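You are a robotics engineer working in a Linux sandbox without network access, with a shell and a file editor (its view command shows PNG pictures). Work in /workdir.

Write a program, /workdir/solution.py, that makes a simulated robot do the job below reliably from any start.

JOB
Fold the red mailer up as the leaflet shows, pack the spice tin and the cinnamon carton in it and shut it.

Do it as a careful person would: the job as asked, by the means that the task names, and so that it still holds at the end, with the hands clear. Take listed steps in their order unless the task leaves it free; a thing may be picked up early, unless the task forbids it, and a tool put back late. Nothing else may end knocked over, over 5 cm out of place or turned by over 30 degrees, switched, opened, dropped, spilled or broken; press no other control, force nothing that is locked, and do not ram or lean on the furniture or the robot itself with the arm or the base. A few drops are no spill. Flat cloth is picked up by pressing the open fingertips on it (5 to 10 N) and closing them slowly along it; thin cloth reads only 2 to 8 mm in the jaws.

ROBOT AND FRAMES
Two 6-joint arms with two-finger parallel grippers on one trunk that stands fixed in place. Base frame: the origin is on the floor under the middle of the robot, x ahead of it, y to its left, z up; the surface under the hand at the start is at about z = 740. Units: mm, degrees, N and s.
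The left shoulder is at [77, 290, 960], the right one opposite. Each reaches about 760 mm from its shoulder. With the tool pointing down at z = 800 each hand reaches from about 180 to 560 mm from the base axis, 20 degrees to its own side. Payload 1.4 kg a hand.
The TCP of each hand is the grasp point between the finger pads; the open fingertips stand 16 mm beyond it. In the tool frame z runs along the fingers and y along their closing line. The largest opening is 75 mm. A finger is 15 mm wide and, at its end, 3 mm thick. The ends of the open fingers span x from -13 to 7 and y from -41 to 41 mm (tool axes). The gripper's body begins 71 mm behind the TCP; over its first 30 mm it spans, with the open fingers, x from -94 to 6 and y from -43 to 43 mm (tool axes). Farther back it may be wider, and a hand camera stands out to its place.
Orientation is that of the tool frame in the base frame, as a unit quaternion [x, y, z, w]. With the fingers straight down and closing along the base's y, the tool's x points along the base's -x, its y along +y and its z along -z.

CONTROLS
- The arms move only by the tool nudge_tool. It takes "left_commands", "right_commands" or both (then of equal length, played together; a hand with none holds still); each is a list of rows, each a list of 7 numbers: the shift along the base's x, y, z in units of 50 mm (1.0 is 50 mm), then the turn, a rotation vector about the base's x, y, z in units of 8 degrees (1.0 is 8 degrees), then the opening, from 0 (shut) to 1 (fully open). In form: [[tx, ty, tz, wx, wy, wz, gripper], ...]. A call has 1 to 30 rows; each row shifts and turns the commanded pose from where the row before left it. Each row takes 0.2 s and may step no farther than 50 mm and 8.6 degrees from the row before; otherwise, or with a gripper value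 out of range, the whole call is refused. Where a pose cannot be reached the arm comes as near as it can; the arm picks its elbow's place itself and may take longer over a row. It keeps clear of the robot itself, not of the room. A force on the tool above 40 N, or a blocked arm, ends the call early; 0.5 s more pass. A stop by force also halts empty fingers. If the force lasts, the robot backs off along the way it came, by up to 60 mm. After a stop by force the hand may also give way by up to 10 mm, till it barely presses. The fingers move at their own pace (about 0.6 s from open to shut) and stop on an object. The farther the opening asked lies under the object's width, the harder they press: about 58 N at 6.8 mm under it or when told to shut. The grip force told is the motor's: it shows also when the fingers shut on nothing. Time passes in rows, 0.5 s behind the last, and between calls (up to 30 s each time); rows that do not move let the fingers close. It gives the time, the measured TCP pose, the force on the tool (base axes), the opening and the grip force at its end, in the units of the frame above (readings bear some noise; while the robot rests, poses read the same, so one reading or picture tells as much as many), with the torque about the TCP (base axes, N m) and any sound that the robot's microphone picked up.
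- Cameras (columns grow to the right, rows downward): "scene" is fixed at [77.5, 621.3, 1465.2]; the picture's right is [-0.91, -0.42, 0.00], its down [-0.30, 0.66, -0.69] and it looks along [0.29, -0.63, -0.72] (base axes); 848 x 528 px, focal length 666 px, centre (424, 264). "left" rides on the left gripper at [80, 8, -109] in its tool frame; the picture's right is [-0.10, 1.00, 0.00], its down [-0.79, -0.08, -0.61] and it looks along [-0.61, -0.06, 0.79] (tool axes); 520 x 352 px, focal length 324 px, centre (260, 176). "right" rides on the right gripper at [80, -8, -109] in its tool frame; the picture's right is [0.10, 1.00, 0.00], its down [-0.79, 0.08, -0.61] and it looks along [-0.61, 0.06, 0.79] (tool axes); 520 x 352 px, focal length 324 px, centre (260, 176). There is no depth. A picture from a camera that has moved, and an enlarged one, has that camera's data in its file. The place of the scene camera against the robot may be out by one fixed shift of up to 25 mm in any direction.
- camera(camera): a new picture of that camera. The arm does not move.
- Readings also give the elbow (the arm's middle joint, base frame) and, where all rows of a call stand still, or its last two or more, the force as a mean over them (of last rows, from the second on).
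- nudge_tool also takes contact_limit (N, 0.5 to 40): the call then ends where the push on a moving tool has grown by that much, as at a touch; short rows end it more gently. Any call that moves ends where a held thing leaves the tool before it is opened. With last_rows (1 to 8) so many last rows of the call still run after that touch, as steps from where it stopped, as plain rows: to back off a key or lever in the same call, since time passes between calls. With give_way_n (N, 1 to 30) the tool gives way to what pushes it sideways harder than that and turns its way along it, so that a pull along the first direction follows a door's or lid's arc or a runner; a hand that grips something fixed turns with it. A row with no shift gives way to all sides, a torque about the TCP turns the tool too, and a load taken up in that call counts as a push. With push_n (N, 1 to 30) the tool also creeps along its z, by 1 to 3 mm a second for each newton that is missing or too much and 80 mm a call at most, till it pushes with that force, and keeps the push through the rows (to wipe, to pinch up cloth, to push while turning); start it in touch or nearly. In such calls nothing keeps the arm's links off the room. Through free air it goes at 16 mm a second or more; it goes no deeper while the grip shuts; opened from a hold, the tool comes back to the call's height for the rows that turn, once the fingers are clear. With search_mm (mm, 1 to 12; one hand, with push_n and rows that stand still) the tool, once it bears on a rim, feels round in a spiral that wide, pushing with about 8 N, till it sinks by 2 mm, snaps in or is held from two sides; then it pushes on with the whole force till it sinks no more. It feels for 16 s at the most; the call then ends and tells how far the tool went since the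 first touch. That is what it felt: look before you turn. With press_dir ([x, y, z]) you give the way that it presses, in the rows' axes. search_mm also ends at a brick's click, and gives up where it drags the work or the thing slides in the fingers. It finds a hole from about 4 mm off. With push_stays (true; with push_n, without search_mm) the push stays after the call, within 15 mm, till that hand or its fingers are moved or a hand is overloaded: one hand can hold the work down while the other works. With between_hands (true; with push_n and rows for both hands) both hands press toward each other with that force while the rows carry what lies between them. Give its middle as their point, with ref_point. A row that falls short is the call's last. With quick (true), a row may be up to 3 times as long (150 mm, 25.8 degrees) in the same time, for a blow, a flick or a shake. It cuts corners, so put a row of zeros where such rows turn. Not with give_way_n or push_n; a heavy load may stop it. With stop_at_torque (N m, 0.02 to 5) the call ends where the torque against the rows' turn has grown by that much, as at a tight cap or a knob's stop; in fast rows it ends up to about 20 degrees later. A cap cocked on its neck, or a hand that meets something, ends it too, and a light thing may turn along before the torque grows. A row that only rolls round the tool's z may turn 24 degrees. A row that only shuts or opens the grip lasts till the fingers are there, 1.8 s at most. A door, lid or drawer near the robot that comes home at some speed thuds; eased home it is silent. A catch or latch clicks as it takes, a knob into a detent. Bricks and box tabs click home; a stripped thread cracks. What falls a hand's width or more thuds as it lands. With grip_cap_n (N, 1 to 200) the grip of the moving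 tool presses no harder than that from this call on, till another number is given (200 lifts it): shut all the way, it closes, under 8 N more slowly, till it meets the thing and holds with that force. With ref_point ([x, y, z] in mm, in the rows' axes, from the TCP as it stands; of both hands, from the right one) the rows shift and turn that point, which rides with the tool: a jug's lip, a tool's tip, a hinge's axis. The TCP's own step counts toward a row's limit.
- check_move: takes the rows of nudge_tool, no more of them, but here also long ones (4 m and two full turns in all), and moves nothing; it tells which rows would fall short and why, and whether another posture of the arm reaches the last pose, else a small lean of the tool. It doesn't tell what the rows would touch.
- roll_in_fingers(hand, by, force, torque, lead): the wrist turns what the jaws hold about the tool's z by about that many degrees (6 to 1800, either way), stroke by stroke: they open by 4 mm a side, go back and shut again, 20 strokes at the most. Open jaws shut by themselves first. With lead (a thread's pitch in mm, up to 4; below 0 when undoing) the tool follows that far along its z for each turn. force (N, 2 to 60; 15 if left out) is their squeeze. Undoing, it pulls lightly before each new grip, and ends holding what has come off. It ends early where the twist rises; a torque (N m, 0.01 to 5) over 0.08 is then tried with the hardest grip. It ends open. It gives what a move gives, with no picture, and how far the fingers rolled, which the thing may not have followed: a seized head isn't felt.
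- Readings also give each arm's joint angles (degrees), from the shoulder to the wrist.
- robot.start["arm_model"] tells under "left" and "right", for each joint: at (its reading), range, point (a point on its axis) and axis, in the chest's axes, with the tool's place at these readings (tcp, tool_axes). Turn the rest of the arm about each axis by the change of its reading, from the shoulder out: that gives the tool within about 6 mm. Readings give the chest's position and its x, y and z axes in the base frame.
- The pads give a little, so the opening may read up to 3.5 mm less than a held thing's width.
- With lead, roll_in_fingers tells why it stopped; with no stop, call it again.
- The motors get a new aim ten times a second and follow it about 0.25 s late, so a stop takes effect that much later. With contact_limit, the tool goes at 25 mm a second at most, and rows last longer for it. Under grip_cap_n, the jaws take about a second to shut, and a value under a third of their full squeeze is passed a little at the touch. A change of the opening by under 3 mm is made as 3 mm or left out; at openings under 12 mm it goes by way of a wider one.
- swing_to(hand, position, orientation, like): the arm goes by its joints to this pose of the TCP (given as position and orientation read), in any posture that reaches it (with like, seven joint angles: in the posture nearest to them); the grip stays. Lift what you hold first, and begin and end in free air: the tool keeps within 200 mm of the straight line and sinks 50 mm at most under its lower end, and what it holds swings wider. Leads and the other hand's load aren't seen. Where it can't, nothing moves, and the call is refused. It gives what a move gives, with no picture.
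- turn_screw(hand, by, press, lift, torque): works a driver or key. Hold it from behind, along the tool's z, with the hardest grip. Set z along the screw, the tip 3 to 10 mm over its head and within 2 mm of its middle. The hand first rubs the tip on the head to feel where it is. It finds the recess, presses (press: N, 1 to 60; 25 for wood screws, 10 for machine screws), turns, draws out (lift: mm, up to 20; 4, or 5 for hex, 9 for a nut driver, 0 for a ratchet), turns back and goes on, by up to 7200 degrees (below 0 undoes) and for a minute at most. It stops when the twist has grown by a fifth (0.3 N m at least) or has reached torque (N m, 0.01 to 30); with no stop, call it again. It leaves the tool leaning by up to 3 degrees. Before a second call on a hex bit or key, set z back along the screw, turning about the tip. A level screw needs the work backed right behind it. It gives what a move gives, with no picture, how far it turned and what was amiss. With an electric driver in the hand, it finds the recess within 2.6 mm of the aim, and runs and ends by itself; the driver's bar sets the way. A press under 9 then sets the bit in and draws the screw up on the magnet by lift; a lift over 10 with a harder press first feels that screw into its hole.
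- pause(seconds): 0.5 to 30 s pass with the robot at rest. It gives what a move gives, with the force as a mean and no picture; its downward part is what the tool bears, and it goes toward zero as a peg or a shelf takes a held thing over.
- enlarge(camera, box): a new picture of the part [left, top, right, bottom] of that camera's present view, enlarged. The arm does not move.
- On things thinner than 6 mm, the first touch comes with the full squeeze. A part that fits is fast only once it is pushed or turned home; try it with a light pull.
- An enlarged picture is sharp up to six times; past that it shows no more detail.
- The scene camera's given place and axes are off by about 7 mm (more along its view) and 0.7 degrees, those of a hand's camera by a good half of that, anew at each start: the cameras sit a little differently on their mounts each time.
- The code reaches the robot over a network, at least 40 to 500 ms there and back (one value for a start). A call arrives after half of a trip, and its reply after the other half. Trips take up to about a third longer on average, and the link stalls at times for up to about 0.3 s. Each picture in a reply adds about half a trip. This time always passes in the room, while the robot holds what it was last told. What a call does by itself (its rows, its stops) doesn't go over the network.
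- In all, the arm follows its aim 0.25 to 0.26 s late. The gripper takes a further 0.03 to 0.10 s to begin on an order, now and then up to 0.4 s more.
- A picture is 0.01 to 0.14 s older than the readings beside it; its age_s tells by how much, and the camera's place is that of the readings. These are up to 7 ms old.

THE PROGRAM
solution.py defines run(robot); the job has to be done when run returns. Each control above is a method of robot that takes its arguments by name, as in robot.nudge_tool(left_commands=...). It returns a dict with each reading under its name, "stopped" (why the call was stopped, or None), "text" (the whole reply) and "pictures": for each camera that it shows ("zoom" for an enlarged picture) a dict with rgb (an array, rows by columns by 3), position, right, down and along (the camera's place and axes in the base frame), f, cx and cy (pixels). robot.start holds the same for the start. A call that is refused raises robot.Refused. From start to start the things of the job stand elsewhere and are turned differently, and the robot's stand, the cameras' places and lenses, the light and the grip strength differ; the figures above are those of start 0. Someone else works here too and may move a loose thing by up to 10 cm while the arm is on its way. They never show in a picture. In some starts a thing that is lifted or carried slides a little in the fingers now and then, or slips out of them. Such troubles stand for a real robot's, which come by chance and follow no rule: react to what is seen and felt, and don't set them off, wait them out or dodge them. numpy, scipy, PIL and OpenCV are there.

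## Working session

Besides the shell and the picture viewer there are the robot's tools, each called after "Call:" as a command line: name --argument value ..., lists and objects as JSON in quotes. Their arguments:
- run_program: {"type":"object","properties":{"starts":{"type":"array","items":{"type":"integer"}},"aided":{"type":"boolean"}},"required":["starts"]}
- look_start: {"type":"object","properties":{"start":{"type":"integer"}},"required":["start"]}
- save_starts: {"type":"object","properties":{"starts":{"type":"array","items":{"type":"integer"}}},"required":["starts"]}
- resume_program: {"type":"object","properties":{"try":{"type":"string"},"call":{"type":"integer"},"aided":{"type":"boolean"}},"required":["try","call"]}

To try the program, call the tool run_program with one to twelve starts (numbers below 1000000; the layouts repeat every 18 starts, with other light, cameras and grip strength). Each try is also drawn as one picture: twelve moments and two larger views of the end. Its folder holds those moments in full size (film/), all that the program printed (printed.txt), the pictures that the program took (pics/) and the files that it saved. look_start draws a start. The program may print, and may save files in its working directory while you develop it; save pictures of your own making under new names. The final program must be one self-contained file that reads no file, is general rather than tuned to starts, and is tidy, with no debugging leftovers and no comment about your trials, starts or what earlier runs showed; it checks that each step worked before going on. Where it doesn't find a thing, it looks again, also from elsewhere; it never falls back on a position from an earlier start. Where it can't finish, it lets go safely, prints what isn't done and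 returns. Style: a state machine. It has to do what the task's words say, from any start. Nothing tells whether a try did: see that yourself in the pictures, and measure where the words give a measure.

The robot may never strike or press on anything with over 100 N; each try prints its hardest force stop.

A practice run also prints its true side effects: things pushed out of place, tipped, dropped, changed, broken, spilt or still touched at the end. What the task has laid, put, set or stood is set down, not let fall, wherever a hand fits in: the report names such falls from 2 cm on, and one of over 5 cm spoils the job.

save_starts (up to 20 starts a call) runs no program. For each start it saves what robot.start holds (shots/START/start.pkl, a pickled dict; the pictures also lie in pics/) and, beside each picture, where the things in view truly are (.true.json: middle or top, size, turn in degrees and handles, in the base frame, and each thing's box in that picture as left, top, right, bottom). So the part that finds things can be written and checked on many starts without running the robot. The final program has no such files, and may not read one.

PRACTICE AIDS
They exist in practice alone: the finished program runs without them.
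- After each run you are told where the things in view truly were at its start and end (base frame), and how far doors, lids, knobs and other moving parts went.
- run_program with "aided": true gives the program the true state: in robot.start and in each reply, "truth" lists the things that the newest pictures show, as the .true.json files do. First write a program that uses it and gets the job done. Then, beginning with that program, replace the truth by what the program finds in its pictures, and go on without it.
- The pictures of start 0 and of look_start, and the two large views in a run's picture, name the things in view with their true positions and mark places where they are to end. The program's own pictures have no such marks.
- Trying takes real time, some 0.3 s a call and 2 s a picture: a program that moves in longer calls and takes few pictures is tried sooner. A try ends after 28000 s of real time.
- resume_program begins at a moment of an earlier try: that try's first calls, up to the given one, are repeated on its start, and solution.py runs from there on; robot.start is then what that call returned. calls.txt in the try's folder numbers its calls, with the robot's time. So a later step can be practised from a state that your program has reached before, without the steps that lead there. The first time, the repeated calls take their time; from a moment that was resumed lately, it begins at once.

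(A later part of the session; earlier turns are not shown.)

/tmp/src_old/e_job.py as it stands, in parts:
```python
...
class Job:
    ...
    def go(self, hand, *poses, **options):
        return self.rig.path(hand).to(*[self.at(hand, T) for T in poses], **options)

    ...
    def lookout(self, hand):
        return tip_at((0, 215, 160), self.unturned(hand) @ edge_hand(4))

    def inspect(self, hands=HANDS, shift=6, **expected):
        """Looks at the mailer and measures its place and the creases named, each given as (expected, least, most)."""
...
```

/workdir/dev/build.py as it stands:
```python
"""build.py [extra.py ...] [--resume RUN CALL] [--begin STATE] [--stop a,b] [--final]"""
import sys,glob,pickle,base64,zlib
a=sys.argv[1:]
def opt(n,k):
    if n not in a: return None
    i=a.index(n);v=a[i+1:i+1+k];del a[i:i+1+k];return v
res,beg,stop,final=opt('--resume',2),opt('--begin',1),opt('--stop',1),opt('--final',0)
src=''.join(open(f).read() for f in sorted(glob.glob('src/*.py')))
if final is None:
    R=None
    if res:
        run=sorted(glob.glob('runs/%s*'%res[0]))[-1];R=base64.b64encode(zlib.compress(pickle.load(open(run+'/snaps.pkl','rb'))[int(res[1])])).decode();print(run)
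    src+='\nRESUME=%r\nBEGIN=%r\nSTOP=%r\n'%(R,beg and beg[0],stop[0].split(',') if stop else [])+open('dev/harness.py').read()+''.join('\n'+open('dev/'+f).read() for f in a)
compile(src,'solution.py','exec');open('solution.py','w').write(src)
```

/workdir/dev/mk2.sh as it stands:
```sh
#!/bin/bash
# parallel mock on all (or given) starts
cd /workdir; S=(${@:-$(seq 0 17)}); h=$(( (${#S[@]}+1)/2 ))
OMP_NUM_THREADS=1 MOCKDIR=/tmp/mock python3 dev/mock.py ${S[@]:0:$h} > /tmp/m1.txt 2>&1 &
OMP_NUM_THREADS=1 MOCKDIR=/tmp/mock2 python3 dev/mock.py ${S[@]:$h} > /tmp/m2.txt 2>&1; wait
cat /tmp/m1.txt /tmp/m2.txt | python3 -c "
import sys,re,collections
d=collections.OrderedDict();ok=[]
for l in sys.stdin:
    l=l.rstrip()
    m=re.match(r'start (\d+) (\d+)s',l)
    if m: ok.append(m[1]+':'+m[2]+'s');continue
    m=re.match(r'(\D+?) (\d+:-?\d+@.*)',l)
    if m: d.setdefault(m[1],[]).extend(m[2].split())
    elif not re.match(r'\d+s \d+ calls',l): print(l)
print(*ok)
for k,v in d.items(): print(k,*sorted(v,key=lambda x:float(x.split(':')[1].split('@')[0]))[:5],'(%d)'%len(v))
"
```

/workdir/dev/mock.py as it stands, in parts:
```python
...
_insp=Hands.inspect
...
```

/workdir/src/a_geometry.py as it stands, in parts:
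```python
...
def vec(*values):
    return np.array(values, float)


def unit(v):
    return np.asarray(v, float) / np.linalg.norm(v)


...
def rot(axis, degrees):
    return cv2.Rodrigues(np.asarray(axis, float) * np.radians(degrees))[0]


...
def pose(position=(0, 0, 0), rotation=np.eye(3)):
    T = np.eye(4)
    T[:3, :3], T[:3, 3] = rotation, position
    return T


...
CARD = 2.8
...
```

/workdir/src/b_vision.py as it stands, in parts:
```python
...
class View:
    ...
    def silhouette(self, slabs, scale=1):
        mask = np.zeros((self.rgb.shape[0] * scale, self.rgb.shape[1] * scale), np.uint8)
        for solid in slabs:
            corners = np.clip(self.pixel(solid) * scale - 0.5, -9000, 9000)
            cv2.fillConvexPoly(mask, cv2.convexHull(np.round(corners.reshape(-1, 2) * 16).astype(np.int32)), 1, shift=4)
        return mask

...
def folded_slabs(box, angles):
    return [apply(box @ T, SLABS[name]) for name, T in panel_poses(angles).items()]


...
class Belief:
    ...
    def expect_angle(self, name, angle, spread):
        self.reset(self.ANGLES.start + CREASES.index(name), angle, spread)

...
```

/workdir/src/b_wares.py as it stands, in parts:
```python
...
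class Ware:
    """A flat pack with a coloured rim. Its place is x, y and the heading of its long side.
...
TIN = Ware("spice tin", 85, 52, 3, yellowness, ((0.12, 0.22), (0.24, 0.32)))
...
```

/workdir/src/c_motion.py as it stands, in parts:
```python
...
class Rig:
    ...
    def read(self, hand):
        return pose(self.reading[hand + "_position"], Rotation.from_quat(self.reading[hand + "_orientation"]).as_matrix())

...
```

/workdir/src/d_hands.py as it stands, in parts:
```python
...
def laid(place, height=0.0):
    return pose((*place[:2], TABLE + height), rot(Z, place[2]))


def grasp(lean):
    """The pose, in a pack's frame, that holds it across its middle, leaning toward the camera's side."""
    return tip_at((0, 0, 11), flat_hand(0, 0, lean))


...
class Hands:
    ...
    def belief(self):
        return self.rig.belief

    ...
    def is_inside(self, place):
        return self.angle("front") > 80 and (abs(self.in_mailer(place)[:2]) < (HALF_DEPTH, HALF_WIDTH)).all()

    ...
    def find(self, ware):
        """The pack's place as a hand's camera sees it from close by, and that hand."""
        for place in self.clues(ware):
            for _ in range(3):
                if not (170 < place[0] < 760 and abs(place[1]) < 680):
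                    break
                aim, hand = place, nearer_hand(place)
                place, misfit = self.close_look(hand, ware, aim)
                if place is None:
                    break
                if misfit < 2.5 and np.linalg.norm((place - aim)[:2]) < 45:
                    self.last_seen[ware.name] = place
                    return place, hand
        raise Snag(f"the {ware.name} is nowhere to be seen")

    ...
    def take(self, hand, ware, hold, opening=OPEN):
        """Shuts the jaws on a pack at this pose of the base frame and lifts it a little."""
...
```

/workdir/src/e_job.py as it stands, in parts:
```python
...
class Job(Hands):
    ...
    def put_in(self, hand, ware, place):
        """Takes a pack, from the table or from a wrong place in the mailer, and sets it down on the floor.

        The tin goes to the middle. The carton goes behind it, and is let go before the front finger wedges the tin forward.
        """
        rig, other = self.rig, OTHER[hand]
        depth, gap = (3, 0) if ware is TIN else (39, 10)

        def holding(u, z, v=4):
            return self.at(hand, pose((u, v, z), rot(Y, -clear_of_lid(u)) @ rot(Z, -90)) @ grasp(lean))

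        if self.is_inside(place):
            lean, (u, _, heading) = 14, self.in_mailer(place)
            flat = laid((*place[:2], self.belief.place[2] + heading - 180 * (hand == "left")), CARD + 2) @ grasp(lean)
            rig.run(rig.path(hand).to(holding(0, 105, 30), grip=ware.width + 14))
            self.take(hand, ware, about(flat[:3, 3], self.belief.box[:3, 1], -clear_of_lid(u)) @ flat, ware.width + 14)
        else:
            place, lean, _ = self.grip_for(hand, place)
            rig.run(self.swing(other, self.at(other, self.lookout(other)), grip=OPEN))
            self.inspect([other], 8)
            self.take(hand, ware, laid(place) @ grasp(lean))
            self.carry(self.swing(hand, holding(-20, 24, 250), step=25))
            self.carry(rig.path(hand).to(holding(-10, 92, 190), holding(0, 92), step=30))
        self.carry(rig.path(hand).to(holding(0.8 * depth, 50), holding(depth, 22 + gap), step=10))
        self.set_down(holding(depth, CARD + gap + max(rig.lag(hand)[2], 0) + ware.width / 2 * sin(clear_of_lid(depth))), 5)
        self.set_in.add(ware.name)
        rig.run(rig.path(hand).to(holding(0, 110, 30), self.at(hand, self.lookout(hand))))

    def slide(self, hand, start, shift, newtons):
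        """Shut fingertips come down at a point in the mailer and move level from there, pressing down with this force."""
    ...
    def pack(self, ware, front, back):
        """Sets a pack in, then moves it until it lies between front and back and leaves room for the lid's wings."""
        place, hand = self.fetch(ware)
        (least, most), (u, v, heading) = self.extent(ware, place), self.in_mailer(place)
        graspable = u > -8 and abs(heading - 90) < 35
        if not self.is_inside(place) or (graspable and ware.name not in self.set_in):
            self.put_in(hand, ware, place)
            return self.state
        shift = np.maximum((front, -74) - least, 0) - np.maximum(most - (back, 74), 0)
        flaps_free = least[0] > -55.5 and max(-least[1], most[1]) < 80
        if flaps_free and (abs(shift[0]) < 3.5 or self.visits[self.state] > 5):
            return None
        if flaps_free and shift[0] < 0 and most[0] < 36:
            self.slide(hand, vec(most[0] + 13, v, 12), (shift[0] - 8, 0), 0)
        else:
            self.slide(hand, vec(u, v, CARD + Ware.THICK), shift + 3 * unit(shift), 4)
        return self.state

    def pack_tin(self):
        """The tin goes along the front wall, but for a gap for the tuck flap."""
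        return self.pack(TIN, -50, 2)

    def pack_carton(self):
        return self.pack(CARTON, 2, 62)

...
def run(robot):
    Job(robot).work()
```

```bash
cd /workdir; cat dev/mock.py; grep -n "pack_tin" -A22 /tmp/mock/trace.txt | sed 's/  */ /g' | cut -c1-150 | head -50
```

```text
"""mock.py start [start ...]: runs solution.py against an ideal kinematic robot and reports tight clearances"""
import sys,os,pickle,json,numpy as np,cv2
sys.dont_write_bytecode=True
G={'__name__':'sol'};exec(compile(open('/workdir/solution.py').read(),'/workdir/solution.py','exec'),G);globals().update({k:v for k,v in G.items() if not k.startswith('__') and k!='print'})
exec(open('/workdir/dev/hand.py').read());G['STIFFNESS']=G['STIFFNESS']*1e6
class Mock:
    class Refused(Exception): pass
    def __init__(s,n):
        s.start=pickle.load(open(f'/workdir/shots/{n}/start.pkl','rb'));s.start.pop('truth',None);s.r={k:v for k,v in s.start.items() if k!='pictures'}
        tr={t['name']:t for c in('scene','left','right') for t in json.load(open(f'/workdir/shots/{n}/pics/000_{c}.true.json'))['things']}
        m=tr['red mailer'];s.B0=pose((*m['centre'][:2],740),rot(Z,m['yaw']+90));s.items={k:[pose(tr[k]['centre'],rot(Z,tr[k]['yaw'])),tr[k]['size']] for k in('spice tin','cinnamon carton')}
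        s.T={h:pose(s.r[h+'_position'],Rotation.from_quat(s.r[h+'_orientation']).as_matrix()) for h in HANDS};s.w={h:75. for h in HANDS}
        s.M={h:inv(s.T[h])@View(h,s.start['pictures'][h]).told for h in HANDS};s.t=0;s.worst={};s.held={};s.pics=0
    def reply(s,**k):
        r=dict(time_s=s.t,stopped=None,heard='click',text='',pictures={})
        for h in HANDS: r.update({h+'_position':s.T[h][:3,3].tolist(),h+'_orientation':Rotation.from_matrix(s.T[h][:3,:3]).as_quat().tolist(),h+'_gripper_width':max(s.w[h],s.items[s.held[h][0]][1][1]-1 if h in s.held else 2.5),h+'_wrist_force':[0,0,0],h+'_finger_force':0})
        return {**r,**k}
    def note(s,what,d):
        f=sys._getframe();names=[]
        while f: 
            if f.f_code.co_filename.endswith('solution.py'): names.append(f.f_code.co_name)
            f=f.f_back
        names=[n for n in names if n not in('f','call','run','send','braced','try_run','step','traced','work','carry')]
        k=('/'.join(names[::-1]),what)
        if d<s.worst.get(k,(1e9,))[0]: s.worst[k]=(d,G['DEV'].n+1)
    def nudge_tool(s,**kw):
        n=max(len(kw.get(h+'_commands',[])) for h in HANDS);assert 1<=n<=30;g=G['DEV'].job.rig
        for i in range(n):
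            for h in HANDS:
                if h+'_commands' in kw:
                    c=np.array(kw[h+'_commands'][i]);assert np.linalg.norm(c[:3])<=1 and np.linalg.norm(c[3:6])*8<=8.6 and 0<=c[6]<=1
                    w0=s.w[h];s.T[h]=pose(s.T[h][:3,3]+50*c[:3],rot(c[3:6],8)@s.T[h][:3,:3]);s.w[h]=75*c[6]
                    if s.w[h]>44 and h in s.held: T=s.items[s.held.pop(h)[0]][0];T[:3,:3]=rot(Z,np.degrees(np.arctan2(T[1,0],T[0,0])))
                    elif h not in s.held and s.w[h]<40 and w0>45:
                        for k,(T,sz) in s.items.items():
                            if np.linalg.norm(T[:3,3]-s.T[h][:3,3])<30: s.held[h]=(k,inv(s.T[h])@T)
                    if s.w[h]<5 and h not in s.held:
                        for k,(T,sz) in s.items.items():
                            if box_dist(apply(inv(T),apply(g.belief.true_tool(h,s.T[h]),TIP))[None],0,np.array(sz)/2)[0]<9: T[:2,3]+=50*c[:2]*(abs(c[2])<.1)
                    if h in s.held: s.items[s.held[h][0]][0]=s.T[h]@s.held[h][1]
            P={h:hand_points(h,s.T[h],s.w[h]) for h in HANDS}
            for h in HANDS:
                if h+'_commands' not in kw: continue
                p,far=P[h];s.note(h+' reach',arm_posture(h,s.T[h])[0]*4)
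                s.note(h+' table',p[far,2].min()-740)
                s.note(h+' plate',box_dist(p,vec(20,0,855),vec(130,445,22)).min())
                s.note(h+' leaflet',np.where(abs(p[:,1])<330,(np.vstack(np.concatenate(folded_slabs(s.B0,{}),1))[:,0].max()+15+np.minimum(p[:,2]-740,300)*.55-p[:,0])*.87,999).min())
                if g.belief.place.any() and g.belief.angles['back']>60:
                    Ps=panel_poses(g.belief.angles);d=1e9
                    for nm in('lid','tuck','left wing','right wing'):
                        q=apply(inv(g.belief.box@Ps[nm]),p);ol=PANELS[nm][3];q=q[(abs(q[:,2])<25)&(q[:,:2]>ol.min(0)-20).all(1)&(q[:,:2]<ol.max(0)+20).all(1)]
                        if len(q):
                            e=np.array([-cv2.pointPolygonTest(np.float32(ol),(float(a),float(b)),True) for a,b in q[:,:2]]);d=min(d,np.hypot(np.maximum(e,0),q[:,2]-1.4).min())
                    s.note(h+' lid',d)
                for k,(T,sz) in s.items.items():
                    if h not in s.held: s.note(h+' '+k,box_dist(apply(inv(T),p[far]),0,np.array(sz)/2).min())
            s.note('hands',cKDTree(P['left'][0]).query(P['right'][0])[0].min())
        s.t+=.2*n+.7;return s.reply()
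    def pause(s,seconds): s.t+=seconds+.2;return s.reply()
    def enlarge(s,camera,box): return s.reply()
    def camera(s,camera):
        s.t+=.4;s.pics+=1;p=dict(s.start['pictures'][camera]);b=G['DEV'].job.belief
        if camera!='scene':
            C=s.T[camera]@s.M[camera];p.update(position=C[:3,3],right=C[:3,0],down=C[:3,1],along=C[:3,2])
        v=View(camera,p);b.aim_view(v);im=np.zeros_like(p['rgb']);im[:]=(140,175,145)
        im[v.silhouette(folded_slabs(b.box if s.pics>5 else s.B0,b.angles))>0]=(150,45,42)
        for k,(T,sz) in s.items.items():
            if b.angles['lid']>15: continue
            for f,col in((1,(205,160,40) if 'tin' in k else(25,80,45)),(.75,(225,220,205))):
                im[v.silhouette([apply(T,[(a*sz[0]/2*f,c*sz[1]/2*f,z) for a in(-1,1) for c in(-1,1) for z in((-10,10) if f==1 else(10,))])])>0]=col
        p['rgb']=cv2.GaussianBlur(im,(0,0),.7);return s.reply(pictures={camera:p})
_insp=Hands.inspect
def insp(self,hands=HANDS,shift=6,**e):
    for k,v in e.items(): self.belief.expect_angle(k.replace('_',' '),v[0],5)
    return _insp(self,hands,shift,**e)
Hands.inspect=insp
D=os.environ.get('MOCKDIR','/tmp/mock');os.makedirs(D,exist_ok=True);os.chdir(D);allw={}
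for n in sys.argv[1:]:
    m=Mock(n);print('start',n,end=' ');G['run'](m);print(f'{m.t:.0f}s {G["DEV"].n} calls {m.pics} pics')
    for k,(d,c) in m.worst.items():
        if d<(25 if k[1]=='hands' else 12): allw.setdefault(k,[]).append(f'{n}:{d:.0f}@{c}')
for k,v in allw.items(): print(*k,' '.join(v[:9]))
200:--- pack_tin @156
201-157 348.2 close_look l:[-139 354 100] lag[ 1 -1 0] F[0 0 0] w75 <heard:click> 
202-158 348.6 camera left <heard:click> 
203- sight spice left [320. 340.7 171.1] mis 1.4
204-159 351.9 put_in r:[ 1 -215 159] lag[-1 0 1] F[0 0 0] w75 <heard:click> 
205-160 352.3 camera right <heard:click> 
206- fit 1.00/198 [384.8 -3.2 0. ] f=90 b=89 l=5 lfe=90 lbe=90 lo=90 lt=90 li=90 rfe=90 rbe=90 ro=90 rt=90 ri=90
207-161 354.4 take l:[-69 343 8] lag[4 0 3] F[0 0 0] w75 <heard:click> 
208-162 356.5 take l:[-69 343 8] lag[4 0 3] F[0 0 0] w51 <heard:click> 
209-163 357.8 take l:[-61 345 36] lag[-4 -1 -3] F[0 0 0] w51 <heard:click> 
210-164 360.7 put_in l:[-20 248 34] lag[0 2 1] F[0 0 0] w51 <heard:click> 
211-165 363.6 put_in l:[ -1 4 101] lag[0 0 2] F[0 0 0] w51 <heard:click> 
212-166 365.9 put_in l:[-1 6 28] lag[ 2 -2 5] F[0 0 0] w51 <heard:click> 
213-167 367.4 set_down l:[-1 6 18] lag[ 3 -2 5] F[0 0 0] w51 <heard:click> 
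214-168 370.5 set_down l:[-10 22 93] lag[ 0 -1 -2] F[0 0 0] w56 <heard:click> 
215-169 372.4 put_in l:[ 0 217 163] lag[ 0 -2 -3] F[0 0 0] w56 <heard:click> 
216:--- pack_tin @169
217-170 374.1 close_look l:[-10 52 144] lag[0 0 1] F[0 0 0] w75 <heard:click> 
218-171 374.5 camera left <heard:click> 
219-172 376.0 close_look l:[ -2 216 161] lag[ 2 -1 -1] F[0 0 0] w75 <heard:click> 
220- fit 1.00/115 [384.2 -3.6 -0.1] f=90 b=89 l=5 lfe=90 lbe=90 lo=90 lt=90 li=90 rfe=90 rbe=90 ro=90 rt=90 ri=90
221- sight spice left [390. -0.2 89.3] mis 3.3
222-173 377.7 close_look r:[-10 -52 144] lag[0 0 1] F[0 0 0] w75 <heard:click> 
223-174 378.1 camera right <heard:click> 
224-175 379.6 close_look r:[ -2 -216 161] lag[ 2 1 -1] F[0 0 0] w75 <heard:click> 
225- fit 1.00/111 [383.7 -3.2 0.1] f=90 b=89 l=5 lfe=90 lbe=90 lo=90 lt=90 li=90 rfe=90 rbe=90 ro=90 rt=90 ri=90
226- sight spice right [390.2 4.5 91. ] mis 3.3
227-176 381.3 close_look l:[-10 52 144] lag[0 0 1] F[0 0 0] w75 <heard:click> 
228-177 381.7 camera left <heard:click> 
229-178 383.2 close_look l:[ -2 216 161] lag[ 2 -1 -1] F[0 0 0] w75 <heard:click> 
230- fit 1.00/116 [383.1 -3.4 -0.1] f=90 b=89 l=5 lfe=90 lbe=90 lo=90 lt=90 li=90 rfe=90 rbe=90 ro=90 rt=90 ri=90
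231- sight spice left [390.2 0.2 89.3] mis 3.3
232-179 386.5 overview l:[-56 334 248] lag[ 0 -1 -4] F[0 0 0] w75 r:[ -54 -328 248] lag[ 0 1 -4] F[0 0 0] w75 <heard:click> 
233-180 386.9 camera left <heard:click> 
234-181 387.3 camera right <heard:click> 
235-182 387.7 camera scene <heard:click> 
236- sight spice left [409.4 17.6 131.8] mis 19.1
237- sight spice right [411.6 -17.3 46. ] mis 22.1
238- sight spice scene [393.2 -3.5 84.7] mis 3.8
--
422:--- pack_tin @292
423-293 540.6 close_look l:[-10 52 144] lag[0 0 1] F[0 0 0] w75 <heard:click> 
424-294 541.0 camera left <heard:click> 
425-295 542.5 close_look l:[ -2 216 161] lag[ 2 -1 -1] F[0 0 0] w75 <heard:click> 
426- fit 1.00/117 [368.1 0.2 -1.1] f=90 b=89 l=5 lfe=90 lbe=90 lo=89 lt=90 li=90 rfe=90 rbe=90 ro=89 rt=90 ri=90
427- sight spice left [391.2 0.5 88.2] mis 3.3
428-296 544.2 close_look l:[-10 52 144] lag[0 0 1] F[0 0 0] w75 <heard:click> 
429-297 544.6 camera left <heard:click> 
430-298 546.1 close_look l:[ -2 216 161] lag[ 2 -1 -1] F[0 0 0] w75 <heard:click> 
431- fit 1.00/115 [367.8 0.5 -1.2] f=90 b=89 l=5 lfe=90 lbe=90 lo=89 lt=90 li=90 rfe=90 rbe=90 ro=89 rt=90 ri=90
```

```bash
cd /workdir; python3 - <<'E'
p='dev/mock.py';s=open(p).read()
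s=s.replace("T[:3,:3]=rot(Z,np.degrees(np.arctan2(T[1,0],T[0,0])))\n","T[:3,:3]=rot(Z,np.degrees(np.arctan2(T[1,0],T[0,0])));T[2,3]=750+2.8*(abs(T[1,3])<100)\n")
s=s.replace("if d<(25 if k[1]=='hands' else 12): allw","if d<(12 if k[1]=='hands' else 10) and not(k[1].endswith(' lid') and k[0].startswith(('centre','crease','lean','left_wall','fold_tuck','left_wing','right_wing','lower','tuck','press'))): allw")
s=s.replace("im[v.silhouette(folded_slabs(b.box if s.pics>5 else s.B0,b.angles))>0]","im[v.silhouette(folded_slabs(b.box if s.pics>5 else s.B0,b.angles))>0]")
s=s.replace("    return _insp(self,hands,shift,**e)","    if 'lid' in e and e['lid'][0]==5: self.belief.expect_angle('lid',0,5)\n    return _insp(self,hands,shift,**e)")
open(p,'w').write(s)
p='src/d_hands.py';s=open(p).read()
s=s.replace("if misfit < 2.5 and np.linalg.norm((place - aim)[:2]) < 45:","if misfit < (6 if self.is_inside(place) else 2.5) and np.linalg.norm((place - aim)[:2]) < 45:")
open(p,'w').write(s)
E
python3 dev/build.py; time dev/mk2.sh | head -50
```

```text
start 0 @266 The mailer is folded, packed and shut.
start 1 again {'pack_tin': 6}
start 2 @281 The mailer is folded, packed and shut.
again {'pack_tight': 2}
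start 3 again {'pack_tin': 6}
start 4 again {'prise_wing': 3, 'pack_tin': 6}
start 5 again {'pack_tin': 6}
start 6 again {'pack_tin': 6}
start 7 again {'pack_tin': 6}
start 8 again {'pack_tin': 6}
start 9 again {'pack_tin': 6}
start 10 again {'pack_tin': 6}
start 11 again {'prise_wing': 2, 'pack_tin': 6}
start 12 again {'prise_wing': 2, 'pack_tin': 6}
start 13 again {'prise_wing': 4}
start 14 again {'pack_tin': 6}
start 15 again {'pack_tin': 6}
start 16 @268 The mailer is folded, packed and shut.
start 17 again {'pack_tin': 6}

prise_wing/prise left reach 0:7@28 (1)
raise_front/scoop_front left plate 1:0@103 17:-0@93 0:1@83 2:1@93 3:1@93 (16)
pack_tin/pack/fetch/find/close_look left lid 3:0@157 0:4@160 2:4@170 4:4@170 8:4@170 (17)
pack_tin/pack/slide left lid 0:2@163 2:2@173 8:2@173 10:2@183 9:4@173 (16)
pack_carton/pack/put_in/set_down right lid 0:1@179 2:1@189 16:1@181 (3)
pack_carton/pack/fetch/find/close_look right lid 2:6@191 16:6@183 0:7@181 (3)
pack_tight/pack/fetch/find/close_look left lid 0:5@184 2:5@194 16:5@186 (3)
raise_back left spice tin 3:2@43 4:5@43 (2)
pack_tin/pack/fetch/find/close_look right lid 11:2@185 5:5@175 6:5@175 15:5@180 8:7@180 (8)
raise_back right cinnamon carton 9:7@43 (1)
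left_wall/prop_back left leaflet 16:7@113 10:9@133 (2)
stand_back/bend_back left plate 16:-17@41 (1)
pack_carton/pack/put_in hands 16:4@182 (1)
pack_carton/pack/put_in right lid 16:8@179 (1)
pack_carton/pack/put_in/set_down hands 16:3@181 (1)
real	3m38.586s
user	6m23.209s
sys	0m9.646s
```

```bash
cd /workdir; grep  "pack_tin" -A18 /tmp/mock2/trace.txt | grep -v "camera\|close_look\|fit" | sed 's/  */ /g' | cut -c1-120 | head -40; cat dev/hand.py
```

```text
--- pack_tin @156
 sight spice left [329.3 340.9 3.1] mis 1.3
159 355.7 put_in r:[ 1 -215 159] lag[-1 0 1] F[0 0 0] w75 <heard:click> 
161 358.2 take l:[-59 343 8] lag[4 0 3] F[0 0 0] w75 <heard:click> 
162 360.3 take l:[-59 343 8] lag[4 0 3] F[0 0 0] w51 <heard:click> 
163 361.6 take l:[-52 345 36] lag[-4 -1 -3] F[0 0 0] w51 <heard:click> 
164 364.9 put_in l:[-20 248 34] lag[0 2 1] F[0 0 0] w51 <heard:click> 
165 367.8 put_in l:[ -1 4 101] lag[0 0 2] F[0 0 0] w51 <heard:click> 
166 370.1 put_in l:[-1 6 28] lag[ 2 -2 5] F[0 0 0] w51 <heard:click> 
167 371.6 set_down l:[-1 6 18] lag[ 3 -2 5] F[0 0 0] w51 <heard:click> 
168 374.5 set_down l:[-10 22 92] lag[ 0 -2 -2] F[0 0 0] w56 <heard:click> 
169 376.4 put_in l:[ 0 217 163] lag[ 0 -2 -3] F[0 0 0] w56 <heard:click> 
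--- pack_tin @169
 sight spice left [388.9 2.1 89.6] mis 1.5
173 385.5 slide l:[ 7 3 13] lag[ 0 3 -1] F[0 0 0] w2 <heard:click> 
174 388.2 slide l:[ 0 217 163] lag[ 0 -2 -3] F[0 0 0] w2 <heard:click> 
--- pack_tin @174
 sight spice left [356.6 -2.4 90.1] mis 1.6
178 395.5 slide l:[-22 2 20] lag[ 2 -2 2] F[0 0 0] w2 <heard:click> 
179 398.0 slide l:[ 0 217 163] lag[ 0 -2 -3] F[0 0 0] w2 <heard:click> 
--- pack_tin @179
 sight spice right [364.7 -4.8 90.1] mis 1.5
183 405.9 slide r:[ 6 -1 10] lag[ 1 -1 2] F[0 0 0] w2 <heard:click> 
184 408.6 slide r:[ 0 -217 163] lag[ 0 2 -3] F[0 0 0] w2 <heard:click> 
--- pack_tin @184
 sight spice right [353.9 -1. 90.2] mis 1.6
188 415.9 slide r:[-23 -1 19] lag[2 2 4] F[0 0 0] w2 <heard:click> 
189 418.4 slide r:[ 1 -217 163] lag[-1 2 -3] F[0 0 0] w2 <heard:click> 
--- pack_tin @189
--- end
from scipy.spatial import cKDTree
FSEC=[(16,-5,6,2.5),(0,-18,6,4.5),(-14,-29,6,7),(-36,-48,6,14),(-46,-62,6,18),(-54,-92,6,23),(-71,-92,6,23)]
def boxpts(x,y,z): return np.array([[a,b,c] for a in x for b in y for c in z],float)
def cyl(c,r,z,n=10): return np.array([[c[0]+r*np.cos(t),c[1]+r*np.sin(t),k] for t in np.arange(n)*2*np.pi/n for k in z])
def hand_parts(h,w):
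    P=[]
    for sg in(1,-1):
        for a,b in zip(FSEC,FSEC[1:]): P.append(np.vstack([boxpts(s[1:3],[sg*w/2,sg*(w/2+s[3])],[s[0]]) for s in(a,b)]))
    cy=8*SIGN[h];L=np.linspace
    return P+[boxpts(L(-94,6,5),L(-43,43,4),[-71,-101]),cyl([-44,0],30,L(-101,-195,5)),boxpts([70,98],[cy-12,cy+12],[-103,-131]),boxpts(L(-20,80,5),[cy-7,cy+7],[-114,-126])]
_S=np.array([[np.cos(a)*np.cos(b),np.sin(a)*np.cos(b),np.sin(b)] for a in np.arange(8)*np.pi/4 for b in(-.9,0,.9)])
def arm_parts(h,T):
    pts=arm_posture(h,T)[1];L=np.linspace
    n=arm_posture(h,T)[2][4]*SIGN[h];n=n*np.sign(np.cross(pts[4]-pts[3],np.cross(n,pts[4]-pts[3]))@(pts[3]-pts[2]))
    return [np.vstack([pts[4]+n*f+30*_S for f in(20,40,58)])]+[np.vstack([a+(b-a)*f+r*_S for f in L(0,1,n)]) for a,b,r,n in((pts[4],pts[3],38,3),(pts[3],pts[2],36,7))]
def hand_points(h,T,w):
    p=np.vstack(hand_parts(h,w));a=np.vstack(arm_parts(h,T))
    return np.vstack([apply(T,p),a]),np.r_[p[:,2]<-30,np.ones(len(a),bool)]
def box_dist(p,c,half):
    d=abs(p-c)-half;return np.linalg.norm(np.maximum(d,0),axis=1)+np.minimum(d.max(1),0)
```

```bash
cd /workdir; python3 - <<'E'
p='src/e_job.py';s=open(p).read()
old=s[s.index("        shift = np.maximum((front, -74) - least, 0)"):s.index("    def pack_carton(self):")]
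new='''        shift = np.maximum((front, -74) - least, 0) - np.maximum(most - (back, 74), 0)
        if (abs(shift) < (3.5, 6)).all() or self.visits[self.state] > 5:
            return None
        if shift[0] < 0 and abs(shift[1]) < 6 and most[0] < 36:
            self.slide(hand, vec(most[0] + 13, v, 12), (shift[0] - 8, 0), 0)
        else:
            self.slide(hand, vec(u, v, CARD + Ware.THICK), shift + 3 * unit(shift), 4)
        return self.state

    def pack_tin(self):
        return self.pack(TIN, -62, 2)

'''
s=s.replace(old,new)
s=s.replace('''            self.inspect([other], 8)
            self.take(hand, ware, laid(place) @ grasp(lean))
''','''            self.inspect([other], 8)
            rig.run(self.go(other, pose(60 * Y) @ self.lookout(other)))
            self.take(hand, ware, laid(place) @ grasp(lean))
''')
open(p,'w').write(s)
E
python3 dev/build.py; dev/mk2.sh 16 3| head -20
```

```text
start 16 @270 The mailer is folded, packed and shut.
start 3 @286 The mailer is folded, packed and shut.
again {'pack_tight': 2}

stand_back/bend_back left plate 16:-17@41 (1)
raise_front/scoop_front left plate 16:1@83 3:1@93 (2)
left_wall/prop_back left leaflet 16:7@113 (1)
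pack_tin/pack/fetch/find/close_look left lid 3:0@157 16:4@163 (2)
pack_carton/pack/put_in right lid 16:8@181 3:10@189 (2)
pack_carton/pack/put_in/set_down right lid 3:0@191 16:1@183 (2)
pack_carton/pack/fetch/find/close_look right lid 3:4@193 16:6@185 (2)
pack_tight/pack/fetch/find/close_look left lid 16:5@188 3:7@196 (2)
raise_back left spice tin 3:2@43 (1)
pack_tin/pack/slide left lid 3:6@174 (1)
```

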